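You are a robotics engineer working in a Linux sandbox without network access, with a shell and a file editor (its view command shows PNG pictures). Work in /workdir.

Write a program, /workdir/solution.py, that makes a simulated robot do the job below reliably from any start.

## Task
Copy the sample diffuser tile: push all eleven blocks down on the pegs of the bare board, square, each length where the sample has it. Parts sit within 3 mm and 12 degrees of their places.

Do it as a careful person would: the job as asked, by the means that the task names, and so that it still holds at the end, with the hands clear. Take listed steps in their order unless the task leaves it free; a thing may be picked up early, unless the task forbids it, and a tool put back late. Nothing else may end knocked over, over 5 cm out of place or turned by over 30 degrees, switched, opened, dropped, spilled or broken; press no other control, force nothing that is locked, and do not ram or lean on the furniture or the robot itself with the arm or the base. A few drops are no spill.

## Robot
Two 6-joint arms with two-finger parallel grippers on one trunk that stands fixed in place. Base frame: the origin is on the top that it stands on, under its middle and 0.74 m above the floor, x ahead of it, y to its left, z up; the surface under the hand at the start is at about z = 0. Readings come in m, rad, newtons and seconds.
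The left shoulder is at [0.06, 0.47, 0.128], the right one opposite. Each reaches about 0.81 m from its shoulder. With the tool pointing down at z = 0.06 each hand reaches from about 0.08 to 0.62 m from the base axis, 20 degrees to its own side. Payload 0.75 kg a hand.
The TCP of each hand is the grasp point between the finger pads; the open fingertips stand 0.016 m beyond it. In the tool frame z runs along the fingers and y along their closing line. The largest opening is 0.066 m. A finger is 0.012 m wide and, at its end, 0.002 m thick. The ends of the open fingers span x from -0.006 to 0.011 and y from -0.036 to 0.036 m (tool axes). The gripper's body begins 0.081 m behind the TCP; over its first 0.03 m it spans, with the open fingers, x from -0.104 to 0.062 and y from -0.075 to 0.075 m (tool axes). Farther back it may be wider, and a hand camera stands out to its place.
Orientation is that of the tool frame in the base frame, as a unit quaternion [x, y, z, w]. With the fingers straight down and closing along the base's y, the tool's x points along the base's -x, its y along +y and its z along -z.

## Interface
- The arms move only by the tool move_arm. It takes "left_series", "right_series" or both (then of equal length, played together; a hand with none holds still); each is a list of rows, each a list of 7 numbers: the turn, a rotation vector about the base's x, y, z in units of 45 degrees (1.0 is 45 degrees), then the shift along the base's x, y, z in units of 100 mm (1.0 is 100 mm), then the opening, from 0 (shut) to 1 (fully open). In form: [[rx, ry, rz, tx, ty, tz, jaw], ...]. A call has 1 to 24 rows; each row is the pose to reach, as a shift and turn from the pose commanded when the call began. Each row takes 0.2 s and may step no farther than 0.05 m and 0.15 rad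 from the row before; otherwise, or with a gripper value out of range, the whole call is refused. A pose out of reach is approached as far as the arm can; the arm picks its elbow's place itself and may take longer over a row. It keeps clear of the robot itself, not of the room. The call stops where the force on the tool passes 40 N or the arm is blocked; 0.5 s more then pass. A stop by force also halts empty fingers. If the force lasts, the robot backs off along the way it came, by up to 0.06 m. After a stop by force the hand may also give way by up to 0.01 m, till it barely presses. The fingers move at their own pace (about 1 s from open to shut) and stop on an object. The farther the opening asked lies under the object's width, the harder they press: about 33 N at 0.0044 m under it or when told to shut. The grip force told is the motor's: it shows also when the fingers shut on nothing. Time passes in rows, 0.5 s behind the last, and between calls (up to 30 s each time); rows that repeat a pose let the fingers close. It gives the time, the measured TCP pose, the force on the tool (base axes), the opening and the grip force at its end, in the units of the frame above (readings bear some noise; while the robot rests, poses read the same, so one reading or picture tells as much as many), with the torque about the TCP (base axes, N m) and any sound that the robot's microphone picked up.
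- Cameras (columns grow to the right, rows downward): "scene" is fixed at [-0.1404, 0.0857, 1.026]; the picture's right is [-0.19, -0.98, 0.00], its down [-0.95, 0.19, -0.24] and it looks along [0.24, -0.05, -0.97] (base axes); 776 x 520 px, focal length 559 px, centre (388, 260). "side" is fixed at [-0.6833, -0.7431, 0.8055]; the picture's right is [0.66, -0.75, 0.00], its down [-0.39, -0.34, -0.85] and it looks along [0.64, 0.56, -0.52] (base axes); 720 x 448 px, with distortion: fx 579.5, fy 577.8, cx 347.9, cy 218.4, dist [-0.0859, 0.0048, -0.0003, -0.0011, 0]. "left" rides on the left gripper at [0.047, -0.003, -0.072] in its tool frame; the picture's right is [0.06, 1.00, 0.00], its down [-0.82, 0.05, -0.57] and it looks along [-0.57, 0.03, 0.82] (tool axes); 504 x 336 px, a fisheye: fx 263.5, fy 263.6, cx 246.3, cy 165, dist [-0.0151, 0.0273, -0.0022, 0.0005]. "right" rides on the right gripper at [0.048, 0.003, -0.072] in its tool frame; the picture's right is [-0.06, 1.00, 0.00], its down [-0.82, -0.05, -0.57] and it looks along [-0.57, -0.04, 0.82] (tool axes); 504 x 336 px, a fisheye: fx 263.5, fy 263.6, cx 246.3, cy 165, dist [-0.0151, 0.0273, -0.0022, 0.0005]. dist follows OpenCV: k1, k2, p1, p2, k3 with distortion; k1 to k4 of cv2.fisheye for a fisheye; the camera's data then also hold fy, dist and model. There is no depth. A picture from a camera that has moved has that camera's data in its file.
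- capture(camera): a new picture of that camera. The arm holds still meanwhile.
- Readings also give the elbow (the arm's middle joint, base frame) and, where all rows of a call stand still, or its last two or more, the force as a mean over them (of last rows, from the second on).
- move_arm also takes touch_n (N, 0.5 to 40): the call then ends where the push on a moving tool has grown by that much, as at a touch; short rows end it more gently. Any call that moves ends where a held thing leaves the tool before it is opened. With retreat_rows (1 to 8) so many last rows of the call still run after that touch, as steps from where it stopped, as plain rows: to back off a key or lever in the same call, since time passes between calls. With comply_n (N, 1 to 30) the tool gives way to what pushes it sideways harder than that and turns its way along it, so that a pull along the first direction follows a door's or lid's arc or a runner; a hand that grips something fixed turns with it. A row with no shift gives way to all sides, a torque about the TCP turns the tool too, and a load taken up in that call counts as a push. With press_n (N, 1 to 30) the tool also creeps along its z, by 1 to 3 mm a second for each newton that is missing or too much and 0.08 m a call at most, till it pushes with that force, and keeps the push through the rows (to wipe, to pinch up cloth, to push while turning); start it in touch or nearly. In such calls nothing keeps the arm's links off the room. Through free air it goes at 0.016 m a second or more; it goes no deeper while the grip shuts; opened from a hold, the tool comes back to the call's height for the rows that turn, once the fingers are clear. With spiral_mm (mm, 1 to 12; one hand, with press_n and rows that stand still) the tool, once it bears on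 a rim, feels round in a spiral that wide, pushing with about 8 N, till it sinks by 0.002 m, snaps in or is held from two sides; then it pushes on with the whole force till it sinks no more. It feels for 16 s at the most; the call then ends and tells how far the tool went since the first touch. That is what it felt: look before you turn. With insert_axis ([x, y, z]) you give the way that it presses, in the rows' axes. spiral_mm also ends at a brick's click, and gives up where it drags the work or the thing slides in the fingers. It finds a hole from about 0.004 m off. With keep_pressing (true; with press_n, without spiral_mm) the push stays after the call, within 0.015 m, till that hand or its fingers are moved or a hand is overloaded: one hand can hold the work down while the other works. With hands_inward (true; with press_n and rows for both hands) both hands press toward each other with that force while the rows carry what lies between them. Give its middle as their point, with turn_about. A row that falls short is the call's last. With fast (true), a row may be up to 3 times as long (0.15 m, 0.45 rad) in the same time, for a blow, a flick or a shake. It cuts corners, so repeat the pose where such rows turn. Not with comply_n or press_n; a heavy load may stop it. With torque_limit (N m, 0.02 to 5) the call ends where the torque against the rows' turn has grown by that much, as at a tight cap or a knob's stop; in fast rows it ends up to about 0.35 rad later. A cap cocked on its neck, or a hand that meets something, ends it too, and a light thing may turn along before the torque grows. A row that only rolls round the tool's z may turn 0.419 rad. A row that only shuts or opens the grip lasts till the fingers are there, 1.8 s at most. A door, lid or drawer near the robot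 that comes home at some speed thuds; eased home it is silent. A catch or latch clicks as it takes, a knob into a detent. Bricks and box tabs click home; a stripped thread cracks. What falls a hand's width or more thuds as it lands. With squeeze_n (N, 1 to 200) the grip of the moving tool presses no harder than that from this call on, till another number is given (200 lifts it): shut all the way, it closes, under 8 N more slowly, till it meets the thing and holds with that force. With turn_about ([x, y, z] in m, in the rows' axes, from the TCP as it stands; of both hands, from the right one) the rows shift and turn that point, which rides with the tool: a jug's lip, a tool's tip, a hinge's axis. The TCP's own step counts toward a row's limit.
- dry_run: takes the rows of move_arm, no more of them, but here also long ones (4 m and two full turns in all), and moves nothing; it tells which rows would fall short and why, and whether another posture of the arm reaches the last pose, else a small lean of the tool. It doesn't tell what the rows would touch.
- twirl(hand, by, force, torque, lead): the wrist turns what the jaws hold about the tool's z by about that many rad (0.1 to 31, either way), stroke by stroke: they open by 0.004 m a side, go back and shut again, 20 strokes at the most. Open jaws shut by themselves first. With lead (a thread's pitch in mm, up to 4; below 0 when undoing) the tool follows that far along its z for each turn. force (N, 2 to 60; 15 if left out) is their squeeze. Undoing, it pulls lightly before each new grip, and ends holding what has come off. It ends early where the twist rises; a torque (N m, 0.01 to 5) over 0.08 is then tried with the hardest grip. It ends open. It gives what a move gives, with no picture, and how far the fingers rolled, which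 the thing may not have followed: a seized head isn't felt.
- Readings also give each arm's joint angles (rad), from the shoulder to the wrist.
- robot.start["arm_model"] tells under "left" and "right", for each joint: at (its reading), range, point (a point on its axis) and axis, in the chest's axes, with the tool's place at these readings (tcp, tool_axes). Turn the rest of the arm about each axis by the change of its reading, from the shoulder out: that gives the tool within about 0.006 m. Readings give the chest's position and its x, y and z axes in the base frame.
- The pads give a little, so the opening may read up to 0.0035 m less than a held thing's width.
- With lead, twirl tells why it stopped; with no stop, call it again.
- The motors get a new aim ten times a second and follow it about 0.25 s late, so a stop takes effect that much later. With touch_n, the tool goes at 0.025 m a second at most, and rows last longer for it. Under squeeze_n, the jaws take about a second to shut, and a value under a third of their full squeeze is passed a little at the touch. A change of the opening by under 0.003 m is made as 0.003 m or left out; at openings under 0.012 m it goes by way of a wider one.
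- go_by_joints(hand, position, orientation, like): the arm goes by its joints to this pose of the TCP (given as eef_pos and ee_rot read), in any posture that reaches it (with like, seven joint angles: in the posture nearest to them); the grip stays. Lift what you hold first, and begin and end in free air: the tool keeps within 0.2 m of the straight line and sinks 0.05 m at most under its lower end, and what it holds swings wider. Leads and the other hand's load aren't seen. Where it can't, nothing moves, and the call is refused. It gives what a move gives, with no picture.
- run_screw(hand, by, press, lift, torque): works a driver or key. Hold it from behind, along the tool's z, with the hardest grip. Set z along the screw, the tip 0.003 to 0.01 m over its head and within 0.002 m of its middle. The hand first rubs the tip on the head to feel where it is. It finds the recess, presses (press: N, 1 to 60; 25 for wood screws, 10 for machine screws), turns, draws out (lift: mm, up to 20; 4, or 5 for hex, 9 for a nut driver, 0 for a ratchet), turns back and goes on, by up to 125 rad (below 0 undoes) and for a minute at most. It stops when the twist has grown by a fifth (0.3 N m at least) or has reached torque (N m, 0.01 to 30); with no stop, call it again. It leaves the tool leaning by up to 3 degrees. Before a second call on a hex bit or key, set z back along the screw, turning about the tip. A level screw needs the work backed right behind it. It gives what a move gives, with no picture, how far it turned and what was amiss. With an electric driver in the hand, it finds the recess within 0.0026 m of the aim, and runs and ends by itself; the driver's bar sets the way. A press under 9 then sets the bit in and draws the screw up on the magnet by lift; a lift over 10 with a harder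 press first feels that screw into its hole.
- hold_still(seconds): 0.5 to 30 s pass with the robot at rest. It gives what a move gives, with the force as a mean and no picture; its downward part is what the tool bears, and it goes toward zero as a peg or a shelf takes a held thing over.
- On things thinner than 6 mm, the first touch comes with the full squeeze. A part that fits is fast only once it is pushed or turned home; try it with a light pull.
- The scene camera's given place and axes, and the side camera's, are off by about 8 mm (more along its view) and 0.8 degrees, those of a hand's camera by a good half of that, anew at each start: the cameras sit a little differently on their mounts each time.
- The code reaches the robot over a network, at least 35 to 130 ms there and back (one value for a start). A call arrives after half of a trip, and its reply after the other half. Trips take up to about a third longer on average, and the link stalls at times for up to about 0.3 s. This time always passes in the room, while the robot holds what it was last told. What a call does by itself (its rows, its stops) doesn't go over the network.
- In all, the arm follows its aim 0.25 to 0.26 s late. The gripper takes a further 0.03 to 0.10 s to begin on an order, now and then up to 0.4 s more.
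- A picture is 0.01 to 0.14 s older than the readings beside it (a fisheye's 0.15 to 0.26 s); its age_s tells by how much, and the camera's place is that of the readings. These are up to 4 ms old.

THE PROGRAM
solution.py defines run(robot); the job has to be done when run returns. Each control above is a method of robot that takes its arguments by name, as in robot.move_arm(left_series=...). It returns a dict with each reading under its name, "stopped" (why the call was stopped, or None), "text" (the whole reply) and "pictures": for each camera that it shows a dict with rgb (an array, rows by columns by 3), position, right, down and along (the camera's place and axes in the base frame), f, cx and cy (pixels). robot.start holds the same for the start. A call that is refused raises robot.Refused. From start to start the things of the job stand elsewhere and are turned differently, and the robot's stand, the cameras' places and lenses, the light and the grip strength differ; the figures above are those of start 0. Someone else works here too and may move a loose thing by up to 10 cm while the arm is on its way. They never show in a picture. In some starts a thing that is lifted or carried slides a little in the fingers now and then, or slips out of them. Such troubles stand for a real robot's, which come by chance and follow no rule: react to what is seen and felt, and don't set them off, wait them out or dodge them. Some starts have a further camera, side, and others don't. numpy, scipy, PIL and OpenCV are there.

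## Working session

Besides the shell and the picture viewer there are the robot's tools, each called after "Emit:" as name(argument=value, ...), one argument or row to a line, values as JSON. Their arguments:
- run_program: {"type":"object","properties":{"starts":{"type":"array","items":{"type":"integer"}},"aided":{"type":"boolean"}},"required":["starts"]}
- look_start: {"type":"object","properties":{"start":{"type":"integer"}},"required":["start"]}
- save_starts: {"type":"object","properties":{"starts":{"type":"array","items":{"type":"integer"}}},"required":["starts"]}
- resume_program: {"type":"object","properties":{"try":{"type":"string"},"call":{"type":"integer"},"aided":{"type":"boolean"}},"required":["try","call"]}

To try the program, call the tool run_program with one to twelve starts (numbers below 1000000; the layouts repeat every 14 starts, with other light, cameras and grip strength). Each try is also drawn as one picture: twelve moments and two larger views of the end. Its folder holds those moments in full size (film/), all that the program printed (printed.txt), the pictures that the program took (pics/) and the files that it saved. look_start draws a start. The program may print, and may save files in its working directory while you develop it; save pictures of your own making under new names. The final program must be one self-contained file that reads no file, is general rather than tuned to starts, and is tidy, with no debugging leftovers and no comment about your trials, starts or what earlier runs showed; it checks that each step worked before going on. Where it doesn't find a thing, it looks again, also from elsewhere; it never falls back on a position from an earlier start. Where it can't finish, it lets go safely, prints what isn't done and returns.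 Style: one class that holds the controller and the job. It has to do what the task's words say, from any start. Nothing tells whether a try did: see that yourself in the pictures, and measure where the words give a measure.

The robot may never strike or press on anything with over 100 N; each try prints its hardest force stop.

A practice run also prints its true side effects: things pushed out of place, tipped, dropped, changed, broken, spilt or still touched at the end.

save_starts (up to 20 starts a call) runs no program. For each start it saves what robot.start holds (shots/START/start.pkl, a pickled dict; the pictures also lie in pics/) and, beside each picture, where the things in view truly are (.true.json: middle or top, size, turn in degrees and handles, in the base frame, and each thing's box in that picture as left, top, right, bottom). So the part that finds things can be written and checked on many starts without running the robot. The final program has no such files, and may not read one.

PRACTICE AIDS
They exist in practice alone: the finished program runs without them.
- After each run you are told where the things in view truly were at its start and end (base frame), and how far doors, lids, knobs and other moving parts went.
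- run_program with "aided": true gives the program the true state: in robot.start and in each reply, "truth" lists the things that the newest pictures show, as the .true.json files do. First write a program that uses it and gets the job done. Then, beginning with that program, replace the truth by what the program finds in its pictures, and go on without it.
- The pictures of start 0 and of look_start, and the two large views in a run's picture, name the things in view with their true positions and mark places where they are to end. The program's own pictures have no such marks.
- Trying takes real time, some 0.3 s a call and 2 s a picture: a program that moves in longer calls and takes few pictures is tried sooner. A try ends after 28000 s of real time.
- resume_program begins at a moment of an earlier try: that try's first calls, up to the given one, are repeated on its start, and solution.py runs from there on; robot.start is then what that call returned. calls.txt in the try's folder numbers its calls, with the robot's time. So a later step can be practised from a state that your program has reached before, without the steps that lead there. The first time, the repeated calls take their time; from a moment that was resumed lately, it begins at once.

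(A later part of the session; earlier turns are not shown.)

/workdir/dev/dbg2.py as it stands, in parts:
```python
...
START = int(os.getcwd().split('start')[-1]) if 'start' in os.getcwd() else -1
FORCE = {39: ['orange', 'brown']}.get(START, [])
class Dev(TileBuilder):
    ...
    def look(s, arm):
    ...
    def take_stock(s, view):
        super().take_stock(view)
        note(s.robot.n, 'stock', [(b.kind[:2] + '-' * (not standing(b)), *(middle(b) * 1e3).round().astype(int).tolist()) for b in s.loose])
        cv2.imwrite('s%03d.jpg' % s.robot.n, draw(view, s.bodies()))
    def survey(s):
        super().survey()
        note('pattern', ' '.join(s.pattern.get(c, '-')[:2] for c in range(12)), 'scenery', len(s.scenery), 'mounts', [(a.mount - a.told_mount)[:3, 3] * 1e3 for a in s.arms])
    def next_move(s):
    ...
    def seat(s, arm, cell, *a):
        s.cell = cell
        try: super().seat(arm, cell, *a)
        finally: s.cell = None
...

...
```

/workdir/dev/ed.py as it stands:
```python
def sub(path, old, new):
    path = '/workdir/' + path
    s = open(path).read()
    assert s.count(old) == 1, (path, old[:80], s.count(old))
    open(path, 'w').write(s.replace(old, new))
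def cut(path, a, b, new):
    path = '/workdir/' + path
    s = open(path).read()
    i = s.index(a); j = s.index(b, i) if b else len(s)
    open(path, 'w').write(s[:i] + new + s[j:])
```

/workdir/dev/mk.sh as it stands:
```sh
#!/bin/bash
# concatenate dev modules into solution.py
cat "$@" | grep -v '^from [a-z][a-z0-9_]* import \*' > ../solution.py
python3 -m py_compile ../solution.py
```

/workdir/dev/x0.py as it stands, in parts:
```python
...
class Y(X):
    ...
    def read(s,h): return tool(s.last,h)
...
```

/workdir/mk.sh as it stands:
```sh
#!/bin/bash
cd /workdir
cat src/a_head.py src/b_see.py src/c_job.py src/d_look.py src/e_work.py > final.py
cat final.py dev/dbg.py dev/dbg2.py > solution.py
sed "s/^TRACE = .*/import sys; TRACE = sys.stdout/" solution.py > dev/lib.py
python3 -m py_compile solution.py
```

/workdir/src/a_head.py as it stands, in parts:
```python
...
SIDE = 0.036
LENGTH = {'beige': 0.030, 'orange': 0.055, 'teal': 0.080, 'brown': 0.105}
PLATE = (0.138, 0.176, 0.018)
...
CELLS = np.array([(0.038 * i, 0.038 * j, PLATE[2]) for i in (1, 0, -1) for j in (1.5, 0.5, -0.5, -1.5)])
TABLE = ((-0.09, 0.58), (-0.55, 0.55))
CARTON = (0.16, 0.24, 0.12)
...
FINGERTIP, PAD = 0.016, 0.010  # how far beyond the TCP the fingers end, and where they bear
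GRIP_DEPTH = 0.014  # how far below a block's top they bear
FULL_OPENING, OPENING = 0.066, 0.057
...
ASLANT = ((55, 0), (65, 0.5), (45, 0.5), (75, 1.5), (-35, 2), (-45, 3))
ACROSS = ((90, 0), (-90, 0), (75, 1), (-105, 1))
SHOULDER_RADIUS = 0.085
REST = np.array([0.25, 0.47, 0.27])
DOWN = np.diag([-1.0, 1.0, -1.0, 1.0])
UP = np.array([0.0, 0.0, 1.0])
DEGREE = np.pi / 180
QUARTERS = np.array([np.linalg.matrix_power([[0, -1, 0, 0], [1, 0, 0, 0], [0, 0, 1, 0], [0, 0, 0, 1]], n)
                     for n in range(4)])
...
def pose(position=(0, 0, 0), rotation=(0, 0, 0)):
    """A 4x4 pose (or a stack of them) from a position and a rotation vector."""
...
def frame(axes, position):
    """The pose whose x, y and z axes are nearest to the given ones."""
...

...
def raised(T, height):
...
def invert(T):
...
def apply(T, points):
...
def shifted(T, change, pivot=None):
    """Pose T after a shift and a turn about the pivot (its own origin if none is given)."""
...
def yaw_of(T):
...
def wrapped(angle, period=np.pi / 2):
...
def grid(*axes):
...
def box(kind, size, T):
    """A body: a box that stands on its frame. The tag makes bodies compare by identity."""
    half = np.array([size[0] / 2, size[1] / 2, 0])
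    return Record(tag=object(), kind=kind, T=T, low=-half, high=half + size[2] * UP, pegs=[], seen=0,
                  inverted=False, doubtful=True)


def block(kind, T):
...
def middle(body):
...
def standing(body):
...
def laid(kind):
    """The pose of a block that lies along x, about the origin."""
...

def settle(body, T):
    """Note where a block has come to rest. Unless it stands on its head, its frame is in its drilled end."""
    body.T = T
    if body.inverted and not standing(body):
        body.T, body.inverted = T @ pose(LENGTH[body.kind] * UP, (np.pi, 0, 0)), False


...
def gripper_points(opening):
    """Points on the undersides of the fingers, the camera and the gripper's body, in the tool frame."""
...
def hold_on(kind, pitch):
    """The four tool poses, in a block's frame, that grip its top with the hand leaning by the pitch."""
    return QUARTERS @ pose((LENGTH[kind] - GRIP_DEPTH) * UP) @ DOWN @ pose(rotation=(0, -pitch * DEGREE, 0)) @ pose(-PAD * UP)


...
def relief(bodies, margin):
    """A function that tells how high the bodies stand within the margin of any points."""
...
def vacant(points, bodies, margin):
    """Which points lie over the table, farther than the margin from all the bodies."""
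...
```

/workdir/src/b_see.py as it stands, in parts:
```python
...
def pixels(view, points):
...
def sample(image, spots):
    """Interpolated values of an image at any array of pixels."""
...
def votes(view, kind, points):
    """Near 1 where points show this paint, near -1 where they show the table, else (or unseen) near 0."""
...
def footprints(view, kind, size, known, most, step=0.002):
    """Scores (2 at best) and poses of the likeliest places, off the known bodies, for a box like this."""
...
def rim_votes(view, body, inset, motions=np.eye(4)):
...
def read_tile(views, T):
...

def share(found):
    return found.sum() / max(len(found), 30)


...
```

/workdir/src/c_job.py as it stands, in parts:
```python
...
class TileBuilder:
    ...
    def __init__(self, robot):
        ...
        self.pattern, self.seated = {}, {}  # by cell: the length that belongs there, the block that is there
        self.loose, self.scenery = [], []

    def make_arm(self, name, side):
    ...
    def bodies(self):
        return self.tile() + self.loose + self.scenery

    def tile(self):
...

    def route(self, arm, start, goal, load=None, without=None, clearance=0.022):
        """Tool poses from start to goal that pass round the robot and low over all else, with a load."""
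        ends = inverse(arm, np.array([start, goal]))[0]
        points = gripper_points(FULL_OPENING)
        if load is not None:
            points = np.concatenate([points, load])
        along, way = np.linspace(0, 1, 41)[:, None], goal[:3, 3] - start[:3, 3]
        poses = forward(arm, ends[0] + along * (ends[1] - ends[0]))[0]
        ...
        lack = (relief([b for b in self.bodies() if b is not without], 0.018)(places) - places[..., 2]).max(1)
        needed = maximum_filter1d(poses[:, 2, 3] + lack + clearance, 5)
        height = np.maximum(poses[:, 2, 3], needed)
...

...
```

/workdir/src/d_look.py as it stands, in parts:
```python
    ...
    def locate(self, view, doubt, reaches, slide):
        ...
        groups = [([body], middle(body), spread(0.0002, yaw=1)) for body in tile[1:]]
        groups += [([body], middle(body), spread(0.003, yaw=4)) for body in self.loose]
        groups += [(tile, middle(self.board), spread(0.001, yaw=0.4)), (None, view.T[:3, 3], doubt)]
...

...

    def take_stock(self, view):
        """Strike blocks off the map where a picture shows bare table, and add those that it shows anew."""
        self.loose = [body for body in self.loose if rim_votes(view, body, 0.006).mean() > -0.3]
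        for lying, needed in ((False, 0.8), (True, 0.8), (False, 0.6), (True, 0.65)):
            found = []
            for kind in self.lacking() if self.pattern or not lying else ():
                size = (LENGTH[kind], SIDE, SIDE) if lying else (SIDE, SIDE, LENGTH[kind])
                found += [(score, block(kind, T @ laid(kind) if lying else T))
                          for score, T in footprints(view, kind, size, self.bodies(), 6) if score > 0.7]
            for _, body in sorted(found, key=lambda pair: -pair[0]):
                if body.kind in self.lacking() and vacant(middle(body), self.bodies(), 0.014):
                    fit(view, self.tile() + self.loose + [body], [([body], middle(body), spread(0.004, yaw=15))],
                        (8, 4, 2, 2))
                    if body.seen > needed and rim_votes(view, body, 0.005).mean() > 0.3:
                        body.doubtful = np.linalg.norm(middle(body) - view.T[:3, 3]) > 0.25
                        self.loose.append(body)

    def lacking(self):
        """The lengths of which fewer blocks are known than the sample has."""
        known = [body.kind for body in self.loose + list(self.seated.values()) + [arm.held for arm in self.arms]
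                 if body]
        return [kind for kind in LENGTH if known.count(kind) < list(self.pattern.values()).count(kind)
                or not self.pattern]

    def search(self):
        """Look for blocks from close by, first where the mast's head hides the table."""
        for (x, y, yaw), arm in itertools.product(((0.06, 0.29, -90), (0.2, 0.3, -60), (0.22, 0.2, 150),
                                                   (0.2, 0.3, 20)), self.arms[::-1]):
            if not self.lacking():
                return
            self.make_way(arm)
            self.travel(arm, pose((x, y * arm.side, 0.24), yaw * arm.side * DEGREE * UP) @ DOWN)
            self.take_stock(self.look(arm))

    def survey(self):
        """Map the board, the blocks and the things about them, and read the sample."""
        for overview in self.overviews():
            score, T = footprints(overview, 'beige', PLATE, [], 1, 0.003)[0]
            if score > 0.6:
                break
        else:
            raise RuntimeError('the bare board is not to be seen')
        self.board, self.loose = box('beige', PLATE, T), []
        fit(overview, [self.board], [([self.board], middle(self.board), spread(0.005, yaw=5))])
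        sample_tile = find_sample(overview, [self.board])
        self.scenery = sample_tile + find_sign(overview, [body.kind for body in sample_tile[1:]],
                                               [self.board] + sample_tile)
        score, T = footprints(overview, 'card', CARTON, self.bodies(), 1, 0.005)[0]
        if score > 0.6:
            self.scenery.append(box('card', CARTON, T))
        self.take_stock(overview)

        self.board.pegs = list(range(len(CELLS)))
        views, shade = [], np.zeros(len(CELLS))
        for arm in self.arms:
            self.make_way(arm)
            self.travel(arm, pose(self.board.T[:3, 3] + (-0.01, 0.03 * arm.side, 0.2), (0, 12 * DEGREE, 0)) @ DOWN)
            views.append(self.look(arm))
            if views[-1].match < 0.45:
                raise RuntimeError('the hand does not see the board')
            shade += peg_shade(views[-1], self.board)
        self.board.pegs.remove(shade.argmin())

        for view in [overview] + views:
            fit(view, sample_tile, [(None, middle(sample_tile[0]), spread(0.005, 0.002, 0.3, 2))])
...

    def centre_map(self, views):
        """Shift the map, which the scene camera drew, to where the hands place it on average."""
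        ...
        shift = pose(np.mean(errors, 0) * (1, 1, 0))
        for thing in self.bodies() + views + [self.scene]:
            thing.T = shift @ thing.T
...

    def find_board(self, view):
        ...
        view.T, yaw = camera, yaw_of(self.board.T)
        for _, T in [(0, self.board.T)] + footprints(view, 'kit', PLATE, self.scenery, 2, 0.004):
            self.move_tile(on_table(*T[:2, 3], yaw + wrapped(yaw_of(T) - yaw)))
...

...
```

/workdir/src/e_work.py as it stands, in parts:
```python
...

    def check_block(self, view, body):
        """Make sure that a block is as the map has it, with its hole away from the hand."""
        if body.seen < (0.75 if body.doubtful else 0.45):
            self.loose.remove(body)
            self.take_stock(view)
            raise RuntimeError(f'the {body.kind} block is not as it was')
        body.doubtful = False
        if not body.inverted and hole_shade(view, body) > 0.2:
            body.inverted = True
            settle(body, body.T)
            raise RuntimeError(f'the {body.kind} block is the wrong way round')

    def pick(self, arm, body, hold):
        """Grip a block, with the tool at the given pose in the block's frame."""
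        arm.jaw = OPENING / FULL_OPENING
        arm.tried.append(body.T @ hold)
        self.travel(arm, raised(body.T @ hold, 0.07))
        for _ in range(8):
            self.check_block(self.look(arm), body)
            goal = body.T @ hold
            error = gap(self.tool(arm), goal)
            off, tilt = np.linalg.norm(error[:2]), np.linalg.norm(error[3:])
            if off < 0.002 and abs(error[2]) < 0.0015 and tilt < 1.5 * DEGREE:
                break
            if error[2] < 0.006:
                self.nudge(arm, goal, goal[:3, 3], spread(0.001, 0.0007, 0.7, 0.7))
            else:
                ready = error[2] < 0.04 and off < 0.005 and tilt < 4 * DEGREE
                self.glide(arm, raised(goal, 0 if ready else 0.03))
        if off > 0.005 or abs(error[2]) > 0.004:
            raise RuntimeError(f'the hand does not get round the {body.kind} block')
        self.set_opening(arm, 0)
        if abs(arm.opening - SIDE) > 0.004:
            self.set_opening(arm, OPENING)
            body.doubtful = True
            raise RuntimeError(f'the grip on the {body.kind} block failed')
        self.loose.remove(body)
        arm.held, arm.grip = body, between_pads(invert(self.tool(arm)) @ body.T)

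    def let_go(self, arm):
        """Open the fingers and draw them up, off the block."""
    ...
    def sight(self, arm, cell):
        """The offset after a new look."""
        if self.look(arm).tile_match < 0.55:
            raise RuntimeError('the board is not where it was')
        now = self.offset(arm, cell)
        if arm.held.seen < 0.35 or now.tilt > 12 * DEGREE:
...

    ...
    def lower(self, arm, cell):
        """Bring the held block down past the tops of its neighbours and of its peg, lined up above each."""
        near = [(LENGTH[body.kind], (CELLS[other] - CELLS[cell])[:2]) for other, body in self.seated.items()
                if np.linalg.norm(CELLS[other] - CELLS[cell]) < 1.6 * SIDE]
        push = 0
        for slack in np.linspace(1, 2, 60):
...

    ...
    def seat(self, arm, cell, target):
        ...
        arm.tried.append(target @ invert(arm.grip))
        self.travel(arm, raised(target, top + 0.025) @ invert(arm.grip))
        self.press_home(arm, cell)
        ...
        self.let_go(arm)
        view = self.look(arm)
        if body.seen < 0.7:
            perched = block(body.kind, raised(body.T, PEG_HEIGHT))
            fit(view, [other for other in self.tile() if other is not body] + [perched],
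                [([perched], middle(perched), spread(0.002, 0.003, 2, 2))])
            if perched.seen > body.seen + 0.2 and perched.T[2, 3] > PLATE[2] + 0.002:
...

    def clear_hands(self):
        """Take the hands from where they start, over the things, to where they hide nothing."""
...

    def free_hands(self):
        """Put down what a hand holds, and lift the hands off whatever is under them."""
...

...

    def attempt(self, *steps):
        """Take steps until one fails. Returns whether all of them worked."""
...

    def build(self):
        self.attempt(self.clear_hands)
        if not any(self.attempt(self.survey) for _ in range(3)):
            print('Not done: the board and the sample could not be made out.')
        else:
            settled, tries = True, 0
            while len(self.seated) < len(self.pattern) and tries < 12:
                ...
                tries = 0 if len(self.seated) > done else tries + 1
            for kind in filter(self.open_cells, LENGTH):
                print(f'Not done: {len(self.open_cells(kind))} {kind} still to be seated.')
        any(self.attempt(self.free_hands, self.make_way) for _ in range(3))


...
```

```bash
cd /workdir; cp -r src src_v2; cd dev; python3 - <<'E'
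from ed import *
A='src/a_head.py'; B='src/b_see.py'; C='src/c_job.py'; D='src/d_look.py'; W='src/e_work.py'
sub(A,"""    return Record(tag=object(), kind=kind, T=T, low=-half, high=half + size[2] * UP, pegs=[], seen=0,
                  inverted=False, doubtful=True)
""","""    return Record(tag=object(), kind=kind, T=T, low=-half, high=half + size[2] * UP, pegs=[], seen=0,
                  inverted=False, doubtful=True, tumbled=False, hole_unknown=False)
""")
sub(A,'''def settle(body, T):
    """Note where a block has come to rest. Unless it stands on its head, its frame is in its drilled end."""
    body.T = T
    if body.inverted and not standing(body):
        body.T, body.inverted = T @ pose(LENGTH[body.kind] * UP, (np.pi, 0, 0)), False
''','''def other_end(body):
    """The frame that a block would have if its other end were the drilled one."""
    return body.T @ pose(LENGTH[body.kind] * UP, (np.pi, 0, 0))


def settle(body, T):
    """Note where a block has come to rest. Unless it stands on its head, its frame is in its drilled end."""
    body.T = T
    if body.inverted and not standing(body):
        body.T, body.inverted = other_end(body), False
''')
sub(A,'''    """The four tool poses, in a block's frame, that grip its top with the hand leaning by the pitch."""
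    return QUARTERS @ pose((LENGTH[kind] - GRIP_DEPTH) * UP) @ DOWN @ pose(rotation=(0, -pitch * DEGREE, 0)) @ pose(-PAD * UP)
''','''    """The four tool poses, in a block's frame, that grip its top or, from the side, its middle."""
    height = LENGTH[kind] - GRIP_DEPTH if pitch not in dict(ACROSS) else LENGTH[kind] / 2
    return QUARTERS @ pose(height * UP) @ DOWN @ pose(rotation=(0, -pitch * DEGREE, 0)) @ pose(-PAD * UP)
''')
sub(A,"ACROSS = ((90, 0), (-90, 0), (75, 1), (-105, 1))","ACROSS = ((90, 0), (-90, 0), (70, 1), (-70, 1), (110, 1), (-110, 1))")

sub(B,'''def share(found):''','''def find_tumbled(view, kind, known):
    """The best fit, near the camera, for a block that rests at any slant on or against the known bodies."""
    eye, solid = view.T[:3, 3], [body for body in known if body.kind in LENGTH]
    places = grid(*[np.arange(low, high, 0.005) for low, high in TABLE], [SIDE / 2]).reshape(-1, 3)
    places[:, 2] += relief(known, 0.01)(places)
    places = places[(np.linalg.norm(places - eye, axis=1) < 0.4) & (places[:, 2] < 0.13)]
    places = places[votes(view, kind, places) > 0.3]
    if not len(places):
        return None

    # Which way the edges run that the map doesn't explain, as doubled angles.
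    fresh = view.clear.copy()
    for spot in find_edges(view, solid, 2).spots:
        cv2.circle(fresh, np.int32(spot + 0.5), 2, 0, -1)
    dx, dy = (cv2.Sobel(np.log(view.rgb + 10), -1, *order) for order in ((1, 0), (0, 1)))
    field = np.dstack([(dy * dy - dx * dx).sum(2), -2 * (dx * dy).sum(2)])
    field = cv2.GaussianBlur(field * fresh[..., None] / (np.linalg.norm(field, axis=2, keepdims=True) + 0.1), (0, 0), 3)

    half, trials = np.array([SIDE, SIDE, LENGTH[kind]]) / 2, []
    sides = np.array([side for side in itertools.product((-1, 0, 1), repeat=3) if side.count(0) == 1])
    lines = half * (sides[:, None] + (sides == 0)[:, None] * np.linspace(-0.7, 0.7, 3)[:, None])
    for R in Rotation.random(1000, 0).as_matrix():
        spots = pixels(view, places[:, None, None] + lines @ R.T)
        run = spots[:, :, -1] - spots[:, :, 0]
        length = np.linalg.norm(run, axis=2) + 1e-6
        doubled = np.dstack([run[..., 0] ** 2 - run[..., 1] ** 2, 2 * run[..., 0] * run[..., 1]])
        facing = (((eye - places) @ R)[:, None] * sides > half).any(2)
        score = ((sample(field, spots).mean(2) * doubled).sum(2) / length * facing).sum(1) / (length * facing).sum(1)
        trials.append((score.max(), frame(R.T, places[score.argmax()]) @ pose(-half[2] * UP)))

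    found, height_at = [], relief(known, 0)
    for _, T in sorted(trials, key=lambda pair: -pair[0])[:40]:
        body = block(kind, T)
        for reaches in ((8, 4), (3, 2)):
            edges = fit(view, solid + [body], [([body], middle(body), spread(0.005, 0.01, 10, 10))], reaches)
        if middle(body)[2] > height_at(middle(body)) and (edges.owner == len(solid)).sum() > 40:
            body.T, body.tumbled = max(body.T, other_end(body), key=lambda T: T[2, 2]), True
            found.append(body)
    return max(found, key=lambda body: body.seen, default=None)


def share(found):''')

sub(C,"        self.loose, self.scenery = [], []\n","        self.loose, self.sample, self.sign, self.carton = [], [], [], []\n")
sub(C,'''        return self.tile() + self.loose + self.scenery
''','''        return self.tile() + self.loose + self.scenery()

    def scenery(self):
        return self.sample + self.sign + self.carton
''')
sub(C,"load=None, without=None, clearance=0.022):","load=None, without=None):")
sub(C,"""        points = gripper_points(FULL_OPENING)
        if load is not None:
            points = np.concatenate([points, load])
""","""        points = gripper_points(FULL_OPENING)
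        if load is not None:
            points = np.concatenate([points, load - SLIDE * start[2, :3]])
""")
sub(C,"lack + clearance, 5)","lack + CLEARANCE, 5)")
sub(A,"SHOULDER_RADIUS = 0.085\n","CLEARANCE, SLIDE = 0.022, 0.014  # room left under a travelling hand, and more under a block that may slide\nSHOULDER_RADIUS = 0.085\n")

sub(D,"spread(0.003, yaw=4)) for body in self.loose]","spread(0.003, 0.003 * body.tumbled, 4 * body.tumbled, 4))\n                   for body in self.loose]")
cut(D,"    def take_stock(self, view):","    def lacking(self):",'''    def take_stock(self, view):
        """Strike blocks off the map where a picture shows bare table, and add those that it shows anew."""
        self.loose = [body for body in self.loose if body.tumbled or rim_votes(view, body, 0.006).mean() > -0.3]
        self.add_flat(view, False, 0.8)
        if self.pattern:
            self.add_flat(view, True, 0.8)
            for kind in self.lacking():
                body = find_tumbled(view, kind, self.bodies())
                if body and body.seen > 0.8:
                    self.add(view, body)
            self.add_flat(view, True, 0.65)
        self.add_flat(view, False, 0.6)

    def add_flat(self, view, lying, needed):
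        """Add lacking blocks that stand or lie on the table, if so much of their outline is seen."""
        found = []
        for kind in self.lacking():
            size = (LENGTH[kind], SIDE, SIDE) if lying else (SIDE, SIDE, LENGTH[kind])
            attitudes = QUARTERS[:1 + (LENGTH[kind] < SIDE)] @ laid(kind) if lying else QUARTERS[:1]
            found += [(score, block(kind, T @ attitude)) for score, T in footprints(view, kind, size, self.bodies(), 6)
                      for attitude in attitudes if score > 0.7]
        for _, body in sorted(found, key=lambda pair: -pair[0]):
            if body.kind in self.lacking() and vacant(middle(body), self.bodies(), 0.014):
                fit(view, self.tile() + self.loose + [body], [([body], middle(body), spread(0.004, yaw=15))],
                    (8, 4, 2, 2))
                if body.seen > needed and rim_votes(view, body, 0.005).mean() > 0.3:
                    self.add(view, body)

    def add(self, view, body):
        body.doubtful = np.linalg.norm(middle(body) - view.T[:3, 3]) > 0.25
        body.hole_unknown = not standing(body)
        self.loose.append(body)

''')
cut(D,"    def search(self):","    def centre_map",'''    def search(self):
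        """Look from close by for blocks that are lacking: on the board, then all over the table."""
        x, y = self.board.T[:2, 3]
        for (x, y, yaw), arm in itertools.product(((x - 0.04, None, 0), *STATIONS), self.arms[::-1]):
            if not self.lacking():
                return
            self.make_way(arm)
            place = (x, self.board.T[1, 3] + 0.04 * arm.side, 0.2) if y is None else (x, y * arm.side, 0.24)
            self.travel(arm, pose(place, yaw * arm.side * DEGREE * UP) @ DOWN)
            self.take_stock(self.look(arm))

    def view_board(self, arm):
        """A hand's view of the board and, behind it, of the sample."""
        self.make_way(arm)
        self.travel(arm, pose(self.board.T[:3, 3] + (-0.01, 0.03 * arm.side, 0.2), (0, 12 * DEGREE, 0)) @ DOWN)
        view = self.look(arm)
        if view.match < 0.45:
            raise RuntimeError('the hand does not see the board')
        return view

    def map_scenery(self, view):
        """Map the sign and the carton if this view shows them. Tells whether both are known."""
        self.sign = self.sign or find_sign(view, [body.kind for body in self.sample[1:]], [self.board] + self.sample)
        self.carton = self.carton or [box('card', np.add(CARTON, 0.02), T) for score, T
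                                      in footprints(view, 'card', CARTON, self.bodies(), 1, 0.005) if score > 0.6]
        self.loose = [body for body in self.loose if vacant(middle(body), self.scenery(), 0.01)]
        return self.sign and self.carton

    def survey(self):
        """Map the board, the blocks and the things about them, and read the sample."""
        for overview in self.overviews():
            score, T = footprints(overview, 'beige', PLATE, [], 1, 0.003)[0]
            if score > 0.6:
                break
        else:
            raise RuntimeError('the bare board is not to be seen')
        self.board, self.loose, self.sign, self.carton = box('beige', PLATE, T), [], [], []
        fit(overview, [self.board], [([self.board], middle(self.board), spread(0.005, yaw=5))])
        self.sample = find_sample(overview, [self.board])
        self.map_scenery(overview)
        self.take_stock(overview)

        self.board.pegs = list(range(len(CELLS)))
        views, shade = [], np.zeros(len(CELLS))
        for arm in self.arms:
            views.append(self.view_board(arm))
            shade += peg_shade(views[-1], self.board)
        self.board.pegs.remove(shade.argmin())
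        self.centre_map(views, overview)
        self.make_way()
        any(map(self.map_scenery, itertools.chain(views, map(self.hand_view, self.arms))))

        for view in [overview] + views:
            fit(view, self.sample, [(None, middle(self.sample[0]), spread(0.005, 0.002, 0.3, 2))])
        kinds = [body.kind for body in read_tile([overview] + views, self.sample[0].T)[1][1:]]
        if LENGTH[kinds[shade.argmin()]] > LENGTH[kinds[::-1][shade.argmin()]]:
            kinds.reverse()
        self.pattern = {cell: kinds[cell] for cell in self.board.pegs}

''')
cut(D,"    def search(self):","    def view_board",'''    def search(self):
        """Look from close by for blocks that are lacking: on the board, then all over the table."""
        for station, arm in itertools.product((None, *STATIONS), self.arms[::-1]):
            if self.lacking():
                self.take_stock(self.view_from(arm, *station) if station else self.view_board(arm))

    def view_from(self, arm, x, y, yaw):
        """A hand's view from above a place on its own side."""
        self.make_way(arm)
        self.travel(arm, pose((x, y * arm.side, 0.24), yaw * arm.side * DEGREE * UP) @ DOWN)
        return self.look(arm)

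''')
sub(A,"REST = ","STATIONS = ((0.06, 0.29, -90), (0.2, 0.3, -60), (0.22, 0.2, 150), (0.2, 0.3, 20))  # to search from: x, y, yaw\nREST = ")
sub(D,"def centre_map(self, views):","def centre_map(self, views, overview):")
sub(D,"self.bodies() + views + [self.scene]","self.bodies() + views + [overview, self.scene]")
sub(D,"PLATE, self.scenery, 2","PLATE, self.scenery(), 2")

cut(W,"    def check_block(self","    def pick(self",'''    def check_block(self, view, body):
        """Make sure that a block is as the map has it, with its hole away from the hand."""
        if body.seen < (0.8 if body.doubtful else 0.55):
            self.loose.remove(body)
            self.take_stock(view)
            raise RuntimeError(f'the {body.kind} block is not as it was')
        if not body.inverted and hole_shade(view, body) > 0.2:
            body.inverted = True
            settle(body, body.T)
            raise RuntimeError(f'the {body.kind} block is the wrong way round')

    def check_tile(self, view):
        """Make sure that no seated block stands turned or perched. One that does counts as loose again."""
        tile = self.tile()
        seen = [body.seen for body in tile]
        for index, (cell, body) in enumerate(self.seated.items(), 1):
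            free = all(LENGTH[other.kind] <= LENGTH[body.kind] for other, _ in self.neighbours(cell, 1.2))
            suspect = seen[index] < 0.7 or abs(wrapped(yaw_of(body.T) - yaw_of(self.board.T))) > 5 * DEGREE
            if free and suspect and (view.edges.owner == index).sum() > 40:
                trials = [block(body.kind, body.T @ pose(rise * UP, yaw * DEGREE * UP))
                          for rise in (0, PEG_HEIGHT) for yaw in (0, 22, 45, 68)]
                for trial in trials:
                    fit(view, tile[:index] + tile[index + 1:] + self.loose + [trial],
                        [([trial], middle(trial), spread(0.001, 0.002, 1, 10))])
                best = max(trials, key=lambda trial: trial.seen)
                perched = best.T[2, 3] > PLATE[2] + 0.004 and best.seen > seen[index] + 0.2
                if best.seen > 0.75 and (perched or abs(wrapped(yaw_of(best.T) - yaw_of(self.board.T))) > 5 * DEGREE):
                    del self.seated[cell]
                    self.board.pegs.append(cell)
                    self.loose.append(best)
                    raise RuntimeError(f'a {body.kind} block is not square and down')

    def neighbours(self, cell, reach):
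        """The seated blocks within so many widths of a cell, and the way to each."""
        return [(body, (CELLS[other] - CELLS[cell])[:2]) for other, body in self.seated.items()
                if other != cell and np.linalg.norm(CELLS[other] - CELLS[cell]) < reach * SIDE]

    def find_hole(self, arm, body):
        """Look at one end of a lying block, to learn which end is drilled."""
        body.hole_unknown, options = False, []
        for end, turn in itertools.product((body.T, other_end(body)), (-0.7, 0, 0.7)):
            x, y = end[:2, 2] / np.hypot(*end[:2, 2])
            place = apply(end, [LENGTH[body.kind] * UP])[0] + (0.07 * x, 0.07 * y, 0.1)
            T = pose(place, (np.arctan2(-y, -x) + turn) * UP) @ DOWN
            options.append((self.rate(arm, T[None], self.bodies(), 0.01, 0)[0] + abs(turn) - 5 * end[2, 2], end, T))
        cost, end, T = min(options, key=lambda option: option[0])
        if np.isfinite(cost):
            body.T = end
            self.travel(arm, T)
            self.check_block(self.look(arm), body)

''')
sub(W,"        body.doubtful = True\n        self.let_go(arm)","        body.doubtful, body.tumbled = True, False\n        self.let_go(arm)")
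sub(W,'''        if self.look(arm).tile_match < 0.55:
            raise RuntimeError('the board is not where it was')
''','''        view = self.look(arm)
        if view.tile_match < 0.55:
            raise RuntimeError('the board is not where it was')
        self.check_tile(view)
''')
sub(W,'''        near = [(LENGTH[body.kind], (CELLS[other] - CELLS[cell])[:2]) for other, body in self.seated.items()
                if np.linalg.norm(CELLS[other] - CELLS[cell]) < 1.6 * SIDE]
''','''        near = [(LENGTH[body.kind], way) for body, way in self.neighbours(cell, 1.6)]
''')
sub(W,"raised(target, top + 0.025)","raised(target, top + CLEARANCE + SLIDE)")
cut(W,"        view = self.look(arm)\n        if body.seen < 0.7:","    def clear_hands","        self.check_tile(self.look(arm))\n\n")
cut(W,"    def free_hands(self):","    def attempt(",'''    def lift_hands(self):
        """Lift the hands off whatever is under them."""
        for arm in self.arms:
            here = self.tool(arm)
            if here[2, 3] < 0.15:
                self.glide(arm, raised(here, 0.05))

    def empty_hands(self):
        for arm in self.arms:
            if arm.held:
                self.put_aside(arm)

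    def recover(self):
        """Bring the map up to date and put down what a hand still holds."""
        self.lift_hands()
        for view in self.overviews():
            if self.find_board(view):
                self.take_stock(view)
                return self.empty_hands()
        raise RuntimeError('the board is not to be seen')

    def advance(self):
        """Move one block: onto its peg if that can be done, else a stage nearer to that."""
        self.search()
        move = self.next_move()
        if move.block.hole_unknown:
            return self.find_hole(move.arm, move.block)
        self.pick(move.arm, move.block, move.hold)
        if move.cell is None:
            self.put_down(move.arm, move.target)
        else:
            self.seat(move.arm, move.cell, move.target)

''')
cut(W,"            settled, tries = True, 0","            for kind in filter(self.open_cells",'''            failures = 0
            for _ in range(80):
                if len(self.seated) < len(self.pattern) and failures < 8:
                    worked = self.attempt(*[self.recover] * (failures > 0), self.advance)
                    failures = 0 if worked else failures + 1
''')
sub(W,"self.attempt(self.free_hands, self.make_way)","self.attempt(self.lift_hands, self.empty_hands, self.make_way)")

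# development hooks
sub('dev/dbg2.py',"FORCE = {39: ['orange', 'brown']}.get(START, [])","FORCE = []\nDROPS = eval(open('/workdir/dev/drops.txt').read()).get(START, []) if os.path.exists('/workdir/dev/drops.txt') else []\nRNG = np.random.default_rng(abs(START))")
sub('dev/dbg2.py',"len(s.scenery), ","len(s.scenery()), 'carton', [b.T[:2, 3] * 1e3 for b in s.carton], ")
sub('dev/dbg2.py',"(b.kind[:2] + '-' * (not standing(b)), ","(b.kind[:2] + '-' * (not standing(b)) + '*' * b.tumbled, ")
sub('dev/dbg2.py',"""        s.cell = cell
        try: super().seat""","""        if len(s.seated) in DROPS:
            DROPS.remove(len(s.seated)); top = max([LENGTH[o.kind] for o in s.seated.values()] + [PEG_HEIGHT])
            T = shifted(raised(a[0], top + 0.035), np.r_[RNG.uniform(-.035, .035, 2), 0, RNG.uniform(-.25, .25, 3)])
            s.travel(arm, T @ invert(arm.grip)); arm.held = None; s.set_opening(arm, OPENING)
            raise RuntimeError('dropped on purpose')
        s.cell = cell
        try: super().seat""")
E
cd ..; ./mk.sh; sed -n 1,5p dev/sim.py
```

```text
"""A rough offline stand-in for the robot: kinematics with friction, flat-shaded pictures."""
from lib import *
import t22
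RGB={'beige':(205,182,140),'orange':(205,120,55),'teal':(35,110,112),'brown':(85,55,42),'card':(170,135,85)}
def rays_of(p):
```

```bash
cd /workdir/dev; python3 - <<'E'
from ed import *
W='src/e_work.py'
sub(W,"        self.search()\n        move = self.next_move()","        move = self.next_move()")
sub(W,"*[self.recover] * (failures > 0)","*[self.recover, self.search] * (failures > 0)")
sub(W,"self.attempt(self.survey) for","self.attempt(self.survey, self.search) for")
E
echo "{22:[0,2,4,6,9], 33:[1,3,5,7,10], 42:[0,1,2,3,4]}" > drops.txt; cd ..; ./mk.sh; cd dev; tail -25 sim.py
```

```text
        if camera=='scene': T=shifted(camera_pose(p),np.r_[.008,-.006,.008,.008,.01,.01])
        else:
            a=s.arms[camera];T=s.true(a)@a.told_mount;R=forward(a,a.q[None])[0][0]@a.told_mount
            p.update(position=R[:3,3],right=R[:3,0],down=R[:3,1],along=R[:3,2])
        rays=(s.rays[camera]@T[:3,:3].T).astype(np.float32);eye=T[:3,3];w=s.w
        depth=np.full(len(rays),np.inf);rgb=np.full((len(rays),3),140.);unit=rays/np.linalg.norm(rays,axis=1,keepdims=True)
        pegs=[box('beige',(.0068,.0068,.012),w.board.T@pose(CELLS[c])) for c in range(12) if c!=6]
        for b in w.bodies()+pegs:
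            m=middle(b)-eye;rad=np.linalg.norm(b.high-b.low)/2/np.linalg.norm(m)
            idx=np.flatnonzero(unit@m/np.linalg.norm(m)>np.sqrt(1-rad**2)-1e-3) if rad<.95 else np.arange(len(rays))
            d=hits(b,eye,rays[idx]);k=d<depth[idx];idx=idx[k];d=d[k];depth[idx]=d
            l=apply(invert(b.T),eye+rays[idx]*d[:,None]);u=(l-(b.low+b.high)/2)/(b.high-b.low);f=np.abs(u).argmax(1)
            n=b.T[:3,:3].T[f]*np.sign(u[np.arange(len(f)),f])[:,None]
            shade=(.72+.28*n[:,2]+.08*n[:,0]+.05*n[:,1])*(.7 if b in pegs else 1)*(.92 if b is w.board else 1)
            shade=shade*np.where((f==2)&(u[:,2]<0)&(np.hypot(l[:,0],l[:,1])<.004),.25,1)
            rgb[idx]=np.outer(shade,RGB[b.kind])
        im=rgb.reshape(p['rgb'].shape).astype(np.float32)
        if camera!='scene':
            for side in (1,-1): cv2.fillPoly(im,[np.int32(project(p,apply(invert(a.told_mount),finger_line(a.open,side,np.arange(0,8.1,.25))))*16)],(25,25,25),cv2.LINE_8,4)
        p['rgb']=np.clip(cv2.GaussianBlur(im,(0,0),.8)+s.rng.normal(0,1.5,im.shape),0,255).astype(np.uint8)
        return {'pictures':{camera:p},'text':'clock'}
if __name__=='__main__':
    import sys,os
    s=Sim(int(sys.argv[1]));os.makedirs('../tmp/sim',exist_ok=True);os.chdir('../tmp/sim');run(s)
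    builtins.print('seated',{k:b.kind for k,b in s.w.seated.items()})
```

Emit:
run_program(
  starts=[22,33,42],
  aided=true,
)

```text
start 22: the program ran to its end; ended at 311 s after 161 calls; force stops 0; side effects: none; picture: runs/026_start22/film.png
truly, at the start (base frame, m): pegged diffuser board middle [0.151, -0.057, 0.015], turned -81.0 degrees; medium diffuser block middle [0.014, 0.109, 0.028], turned -65.0 degrees; short diffuser block middle [0.007, -0.322, 0.015], turned -73.0 degrees; long diffuser block middle [0.029, -0.127, 0.04], turned -66.0 degrees; short diffuser block middle [0.134, 0.224, 0.015], turned -93.0 degrees; short diffuser block middle [0.185, -0.329, 0.015], turned -90.0 degrees; extra long diffuser block middle [0.117, 0.091, 0.053], turned -121.0 degrees; long diffuser block middle [0.272, 0.059, 0.04], turned -79.0 degrees; long diffuser block middle [0.095, -0.232, 0.04], turned -57.0 degrees; short diffuser block middle [0.197, 0.258, 0.015], turned -86.0 degrees; extra long diffuser block middle [0.189, -0.262, 0.053], turned -116.0 degrees; medium diffuser block middle [0.192, -0.197, 0.028], turned -83.0 degrees; sample diffuser tile middle [0.425, 0.0, 0.062], turned -68.0 degrees; sample sign middle [0.346, -0.262, 0.107], turned -92.0 degrees; offcuts carton middle [0.5, 0.408, 0.06], turned -86.0 degrees
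truly, at the end (base frame, m): pegged diffuser board middle [0.152, -0.064, 0.015], turned -81.0 degrees; medium diffuser block middle [0.014, 0.109, 0.028], turned -65.0 degrees; short diffuser block middle [0.143, -0.008, 0.033], turned 99.0 degrees; long diffuser block middle [0.029, -0.127, 0.04], turned -66.0 degrees; short diffuser block middle [0.187, -0.04, 0.033], turned -172.0 degrees; short diffuser block middle [0.123, -0.126, 0.033], turned -81.0 degrees; extra long diffuser block middle [0.114, 0.093, 0.053], turned -129.0 degrees; long diffuser block middle [0.272, 0.059, 0.04], turned -79.0 degrees; long diffuser block middle [0.095, -0.232, 0.04], turned -57.0 degrees; short diffuser block middle [0.141, -0.076, 0.036], turned -2.0 degrees; extra long diffuser block middle [0.189, -0.262, 0.053], turned -116.0 degrees; medium diffuser block middle [0.192, -0.197, 0.028], turned -83.0 degrees; sample sign middle [0.346, -0.262, 0.107], turned -92.0 degrees; offcuts carton middle [0.501, 0.424, 0.06], turned -87.0 degrees
Trouble: dropped on purpose
Trouble: dropped on purpose
Trouble: the beige block is not as it was
Trouble: the beige block is the wrong way round
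Trouble: no beige block can be brought to its place
Trouble: no beige block can be brought to its place
Trouble: no beige block can be brought to its place
Trouble: no beige block can be brought to its place
Trouble: no beige block can be brought to its place
Trouble: no beige block can be brought to its place
Not done: 1 beige still to be seated.
Not done: 2 orange still to be seated.
Not done: 3 teal still to be seated.
Not done: 2 brown still to be seated.

start 33: the program ran to its end; ended at 639 s after 379 calls; force stops 0; side effects: none; picture: runs/026_start33/film.png
truly, at the start (base frame, m): pegged diffuser board middle [0.153, -0.06, 0.015], turned -97.0 degrees; medium diffuser block middle [-0.034, 0.119, 0.028], turned -67.0 degrees; short diffuser block middle [0.127, -0.304, 0.015], turned -67.0 degrees; long diffuser block middle [0.117, -0.229, 0.04], turned -103.0 degrees; short diffuser block middle [0.162, 0.234, 0.015], turned -83.0 degrees; short diffuser block middle [0.227, -0.275, 0.015], turned -109.0 degrees; extra long diffuser block middle [0.141, 0.131, 0.053], turned -100.0 degrees; long diffuser block middle [0.252, 0.178, 0.04], turned -43.0 degrees; long diffuser block middle [0.0, -0.146, 0.04], turned -118.0 degrees; short diffuser block middle [0.114, 0.317, 0.015], turned -120.0 degrees; extra long diffuser block middle [0.273, -0.193, 0.053], turned -127.0 degrees; medium diffuser block middle [0.187, -0.214, 0.028], turned -100.0 degrees; sample sign middle [0.456, -0.253, 0.107], turned -79.0 degrees; sample diffuser tile middle [0.428, 0.094, 0.062], turned -56.0 degrees; offcuts carton middle [0.5, 0.408, 0.06], turned -86.0 degrees
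truly, at the end (base frame, m): pegged diffuser board middle [0.154, -0.058, 0.015], turned -98.0 degrees; medium diffuser block middle [0.035, -0.082, 0.018], turned 7.0 degrees; short diffuser block middle [0.161, -0.002, 0.033], turned -98.0 degrees; long diffuser block middle [0.117, -0.229, 0.04], turned -103.0 degrees; short diffuser block middle [0.119, -0.034, 0.033], turned 169.0 degrees; short diffuser block middle [0.109, -0.11, 0.033], turned 90.0 degrees; extra long diffuser block middle [0.141, 0.131, 0.053], turned -100.0 degrees; long diffuser block middle [0.252, 0.178, 0.04], turned -43.0 degrees; long diffuser block middle [0.298, -0.096, 0.04], turned 45.0 degrees; short diffuser block middle [0.195, -0.044, 0.033], turned -7.0 degrees; extra long diffuser block middle [0.272, -0.194, 0.053], turned -128.0 degrees; medium diffuser block middle [0.184, -0.119, 0.046], turned -7.0 degrees; offcuts carton middle [0.5, 0.408, 0.06], turned -86.0 degrees; sample sign middle [0.456, -0.253, 0.107], turned -79.0 degrees
Trouble: dropped on purpose
Trouble: the beige block is the wrong way round
Trouble: dropped on purpose
Trouble: the beige block is the wrong way round
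Trouble: the hand does not get round the beige block
Trouble: dropped on purpose
Trouble: no orange block can be brought to its place
Trouble: no orange block can be brought to its place
Trouble: no orange block can be brought to its place
Trouble: no orange block can be brought to its place
Trouble: no orange block can be brought to its place
Trouble: no orange block can be brought to its place
Trouble: no orange block can be brought to its place
Not done: 1 orange still to be seated.
Not done: 3 teal still to be seated.
Not done: 2 brown still to be seated.

start 42: the program ran to its end; ended at 526 s after 368 calls; force stops 1, the hardest at 40 N; side effects: none; picture: runs/026_start42/film.png
truly, at the start (base frame, m): pegged diffuser board middle [0.162, -0.006, 0.015], turned -65.0 degrees; medium diffuser block middle [0.02, 0.186, 0.028], turned -102.0 degrees; short diffuser block middle [0.089, -0.236, 0.015], turned -75.0 degrees; long diffuser block middle [0.25, -0.155, 0.04], turned -76.0 degrees; short diffuser block middle [0.128, 0.216, 0.015], turned -99.0 degrees; short diffuser block middle [0.175, -0.326, 0.015], turned -75.0 degrees; extra long diffuser block middle [0.026, 0.094, 0.053], turned -103.0 degrees; long diffuser block middle [0.211, 0.199, 0.04], turned -89.0 degrees; long diffuser block middle [0.003, -0.237, 0.04], turned -72.0 degrees; short diffuser block middle [0.238, 0.269, 0.015], turned -118.0 degrees; extra long diffuser block middle [0.111, -0.159, 0.053], turned -73.0 degrees; medium diffuser block middle [0.206, -0.226, 0.028], turned -109.0 degrees; sample diffuser tile middle [0.391, -0.04, 0.062], turned -83.0 degrees; offcuts carton middle [0.5, 0.408, 0.06], turned -86.0 degrees; sample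 sign middle [0.441, -0.312, 0.107], turned -100.0 degrees
truly, at the end (base frame, m): pegged diffuser board middle [0.161, -0.003, 0.015], turned -65.0 degrees; medium diffuser block middle [0.02, 0.186, 0.028], turned -102.0 degrees; short diffuser block middle [0.064, -0.046, 0.015], turned -71.0 degrees; long diffuser block middle [0.25, -0.155, 0.04], turned -76.0 degrees; short diffuser block middle [0.137, 0.049, 0.033], turned 25.0 degrees; short diffuser block middle [0.151, -0.071, 0.033], turned -155.0 degrees; extra long diffuser block middle [0.026, 0.094, 0.053], turned -103.0 degrees; long diffuser block middle [0.211, 0.199, 0.04], turned -89.0 degrees; long diffuser block middle [0.003, -0.237, 0.04], turned -72.0 degrees; short diffuser block middle [0.187, 0.03, 0.033], turned -66.0 degrees; extra long diffuser block middle [0.111, -0.159, 0.053], turned -73.0 degrees; medium diffuser block middle [0.206, -0.226, 0.028], turned -109.0 degrees; sample sign middle [0.441, -0.312, 0.107], turned -100.0 degrees; offcuts carton middle [0.516, 0.398, 0.06], turned -82.0 degrees
Trouble: the way is out of reach of the left arm
Trouble: dropped on purpose
Trouble: dropped on purpose
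Trouble: the beige block is the wrong way round
Trouble: the way is out of reach of the left arm
Trouble: the left arm was stopped on its way
Trouble: the left arm was stopped on its way
Trouble: dropped on purpose
Trouble: no beige block can be brought to its place
Trouble: no beige block can be brought to its place
Trouble: the beige block is the wrong way round
Trouble: no beige block can be brought to its place
Trouble: no beige block can be brought to its place
Trouble: no beige block can be brought to its place
Trouble: no beige block can be brought to its place
Not done: 1 beige still to be seated.
Not done: 2 orange still to be seated.
Not done: 3 teal still to be seated.
Not done: 2 brown still to be seated.
```

```bash
cd /workdir; cat > dev/brief.sh <<'E'
#!/bin/bash
# brief.sh RUN [from to]: the trace without the routine lines
grep -v "steer\|^[0-9]* [lr] m .* off \|seated .* friction" /workdir/runs/$1/trace.txt | sed 's/ E \[[^]]*\]//; s/  */ /g; s/stopped in row/row/; s/; the commanded pose.*//' | awk '/ stock /{n=split($0,a,"\\), \\("); s=$1" stock "n":"; for(i=1;i<=n;i++) if(i==n||a[i]~/[-*]'"'"'/) s=s" "a[i]; print s; next}{print}' | sed -n "${2:-1},${3:-999}p" | cut -c1-${4:-170}
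E
chmod +x dev/brief.sh; dev/brief.sh 026_start42 1 75 200
```

```text
5 stock 11: 'be', 91, -227, 15)]
7 l m 0.97/461 b0.97 F [-1. 4. -1.] 0.2s
10 r m 0.94/607 b0.96 F [-1. -4. -1.] 0.2s
pattern te be br or be br - te or be te be scenery 17 carton [array([515., 415.])] mounts [array([-0.61, 2.65, -6.54]), array([-1.87, -2.71, -0.08])]
== move left beige [124.84 215.41] cell 11 cost 2.1 pitch 0 1.8s
15 l m 0.97/629 b0.96 pick err [ 4.14 5.93 66.6 0.54 -0.47 0.33] seen 1.00 hole -0.00 F [ 0. -1. 1.] 0.1s
17 l m 0.97/579 b0.96 pick err [ 0.07 0.05 29.69 0.1 0.11 0.2 ] seen 0.99 hole 0.00 F [ 1. -0. 1.] 0.1s
19 l m 0.98/506 b0.99 pick err [-0.17 -1.13 -0.51 0.15 -0.2 -0.76] seen 0.99 hole 0.01 F [ 0. -1. 1.] 0.2s
20 gripped 0.0353 31.8
Trouble: the way is out of reach of the left arm
23 stock 10: 'be', 87, -239, 15)]
25 l m 1.00/39 b0.00 held 0.99 foot [ 1.9 -0.1 24.46] low 33.9 F [0. 1. 0.] 0.1s
27 l m 0.95/39 b0.00 held 1.00 foot [ 1.93 -0.08 24.38] low 10.8 F [ 0. -1. 1.] 0.1s
31 l m 0.99/149 b0.00 F [-1. 2. -2.] 0.1s
== move left beige [235.31 271.22] cell 1 cost 2.3 pitch 0 1.8s
34 l m 0.94/479 b0.96 pick err [ 5.88 1.06 69.11 0. -0.47 0.55] seen 1.00 hole -0.00 F [-1. 2. -0.] 0.1s
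36 l m 0.95/453 b0.91 pick err [-0.03 1.05 30.36 -0.41 -0.28 -0.67] seen 0.99 hole -0.00 F [0. 0. 1.] 0.1s
38 l m 0.94/367 b0.47 pick err [ 0.03 0.52 0.4 0.3 -0.26 0.31] seen 0.96 hole -0.01 F [ 1. -0. 1.] 0.1s
39 gripped 0.0357 32.1
53 l m 0.91/530 b0.87 F [-0. 1. -1.] 0.1s
== move left beige [300.74 358.98] cell 11 cost 2.3 pitch 0 1.3s
56 l m 0.91/299 b0.78 pick err [-0.65 3.25 71.94 -0.36 -1.04 0.83] seen 1.00 hole 0.00 F [ 2. -1. -0.] 0.1s
58 l m 0.93/230 b0.56 pick err [ 1.12 0.34 30.22 0.02 0.01 -0.1 ] seen 1.00 hole -0.01 F [ 1. -0. 2.] 0.1s
60 l m 1.00/226 b0.17 pick err [ 2.11 -0.8 -0.28 0.27 0.03 -0.43] seen 1.00 hole -0.01 F [1. 0. 1.] 0.1s
62 l m 0.99/227 b0.13 pick err [-1.43 -0.18 -1.2 0.31 0.82 -0.01] seen 0.99 hole -0.00 F [-0. 0. 1.] 0.1s
63 gripped 0.0353 31.7
Trouble: dropped on purpose
68 stock 10: 'be-', 262, 31, 18)]
== move right beige [ 174.24 -328.23] cell 11 cost 3.7 pitch 12 0.9s
72 r m 0.99/288 b0.00 pick err [ 5.35 -3.61 65.12 0.25 -0.98 -0.52] seen 1.00 hole -0.00 F [2. 2. 0.] 0.1s
74 r m 0.97/278 b0.00 pick err [-0.33 0.1 29.7 -0.16 0.08 0.03] seen 0.99 hole -0.01 F [ 0. -0. 1.] 0.1s
76 r m 0.93/244 b0.00 pick err [-0.36 -0.16 -0.04 -0.65 0.55 0.1 ] seen 0.91 hole -0.04 F [-0. 1. 1.] 0.1s
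77 gripped 0.0353 32.4
91 r m 0.93/757 b0.93 F [ 0. -1. -2.] 0.2s
== move right beige [ 88.09 -239.66] cell 4 cost 4.3 pitch 0 0.5s
94 r m 0.93/585 b0.90 pick err [-0.63 -6.72 73.74 0.92 0.26 1.91] seen 1.00 hole 0.00 F [1. 2. 0.] 0.1s
96 r m 0.96/479 b0.40 pick err [-1.06 0.07 29.06 -0.41 0.07 0.22] seen 0.99 hole -0.00 F [ 0. -0. 1.] 0.1s
98 r m 0.96/415 b0.00 pick err [-0.74 1.85 -1.24 -0.48 -0.03 0.1 ] seen 1.00 hole -0.02 F [-0. 0. 2.] 0.1s
99 gripped 0.0353 32.6
Trouble: dropped on purpose
104 stock 9: 'be-', 262, 31, 18 'be', 104, 184, 15)]
== move left beige [103.91 184.03] cell 4 cost 2.6 pitch 0 0.5s
107 l m 0.97/370 b0.89 pick err [-4.84 -4.6 66.24 0.3 0.68 0.44] seen 1.00 hole 1.20 F [ 0. 3. -1.] 0.1s
Trouble: the beige block is the wrong way round
110 stock 9: 'be-', 262, 30, 18 'be', 104, 184, 15)]
== move left beige [103.92 183.96] cell None cost 2.7 pitch 35 2.4s
 target [370.61 229.39 18. ] axis [-0.71 0.71 0. ]
113 l m 0.99/335 b1.00 pick err [ 1.98 -3.78 72.46 -0.87 0.29 -0.19] seen 1.00 hole 1.32 F [ 1. -1. 1.] 0.1s
115 l m 0.93/312 b0.68 pick err [-1.88 -0.37 30.87 0.27 -0.09 -0.07] seen 1.00 hole 1.46 F [ 1. -0. 1.] 0.1s
117 l m 1.00/309 b0.20 pick err [ 0.76 1.25 -0.32 0.4 -0.3 0.29] seen 1.00 hole 1.41 F [ 0. -1. -0.] 0.1s
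118 gripped 0.035 32.1
Trouble: the way is out of reach of the left arm
121 stock 8: 'be-', 262, 30, 18)]
122 STOPPED row 11 (left hand): the force on the tool passed its limit at 40 N (the readings are from after the stop)
Trouble: the left arm was stopped on its way
126 stock 8: 'be-', 262, 30, 18)]
128 l m 0.43/13 b0.00 held 0.95 foot [-5.35 -0.13 22.97] low 33.2 F [-2. 2. 0.] 0.2s
130 l m 0.07/2 b0.00 held 0.99 foot [-5.3 -0.04 22.77] low 9.9 F [ 1. -1. 0.] 0.2s
134 l m 1.00/107 b0.00 F [-0. 0. -2.] 0.1s
== move left beige [299.7 330.17] cell None cost 1.0 pitch 45 2.3s
 target [289.39 340.61 18. ] axis [ 0.71 -0.71 0. ]
138 l m 1.00/81 b0.00 pick err [-2.48 -3.97 64.44 -1.17 0.85 -0.48] seen 1.00 hole 1.25 F [ 2. -2. -1.] 0.1s
140 l m 0.93/152 b0.00 pick err [-1.05 -2.08 30.5 -0.32 0.58 -0.4 ] seen 0.93 hole 1.14 F [-0. 0. 2.] 0.1s
142 l m 0.95/171 b0.00 pick err [-0.79 0.16 -0.12 -0.31 -0.43 0.18] seen 0.95 hole 0.00 F [ 1. -1. 2.] 0.1s
143 gripped 0.0353 32.5
146 l m 0.20/7 b0.00 held 1.00 foot [10.9 0.04 20.81] low 32.5 F [-1. 0. 1.] 0.2s
148 l m 0.10/3 b0.00 held 1.00 foot [10.9 0.04 20.73] low 11.3 F [ 0. -1. 2.] 0.2s
152 l m 0.98/115 b0.00 F [-0. -1. -2.] 0.1s
153 dry_run ["left hand would fall short: row 12 (row 12: the arm would meet the robot's body; short by 0.011 m and 0.087 rad; another posture of the arm reaches th"]
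154 dry_run ["left hand would fall short: row 12 (row 12: the arm would meet the robot's body; short by 0.011 m and 0.087 rad; another posture of the arm reaches th"]
155 dry_run ["left hand would fall short: row 14 (row 14: the arm would meet the robot's body; short by 0.005 m and 0.087 rad; another posture of the arm reaches th"]
156 dry_run ["left hand would fall short: row 12, 13 (row 12: the arm would meet the robot's body; short by 0.011 m and 0.087 rad; another posture of the arm reache"]
157 dry_run ["left hand would fall short: row 14, 15 (row 14: the arm would meet the robot's body; short by 0.012 m and 0.087 rad; another posture of the arm reache"]
158 dry_run ["left hand would fall short: row 14 (row 14: the arm would meet the robot's body; short by 0.007 m and 0.087 rad; another posture of the arm reaches th"]
159 dry_run ["left hand would fall short: row 12 (row 12: the arm would meet the robot's body; short by 0.011 m and 0.07 rad; another posture of the arm reaches the"]
```

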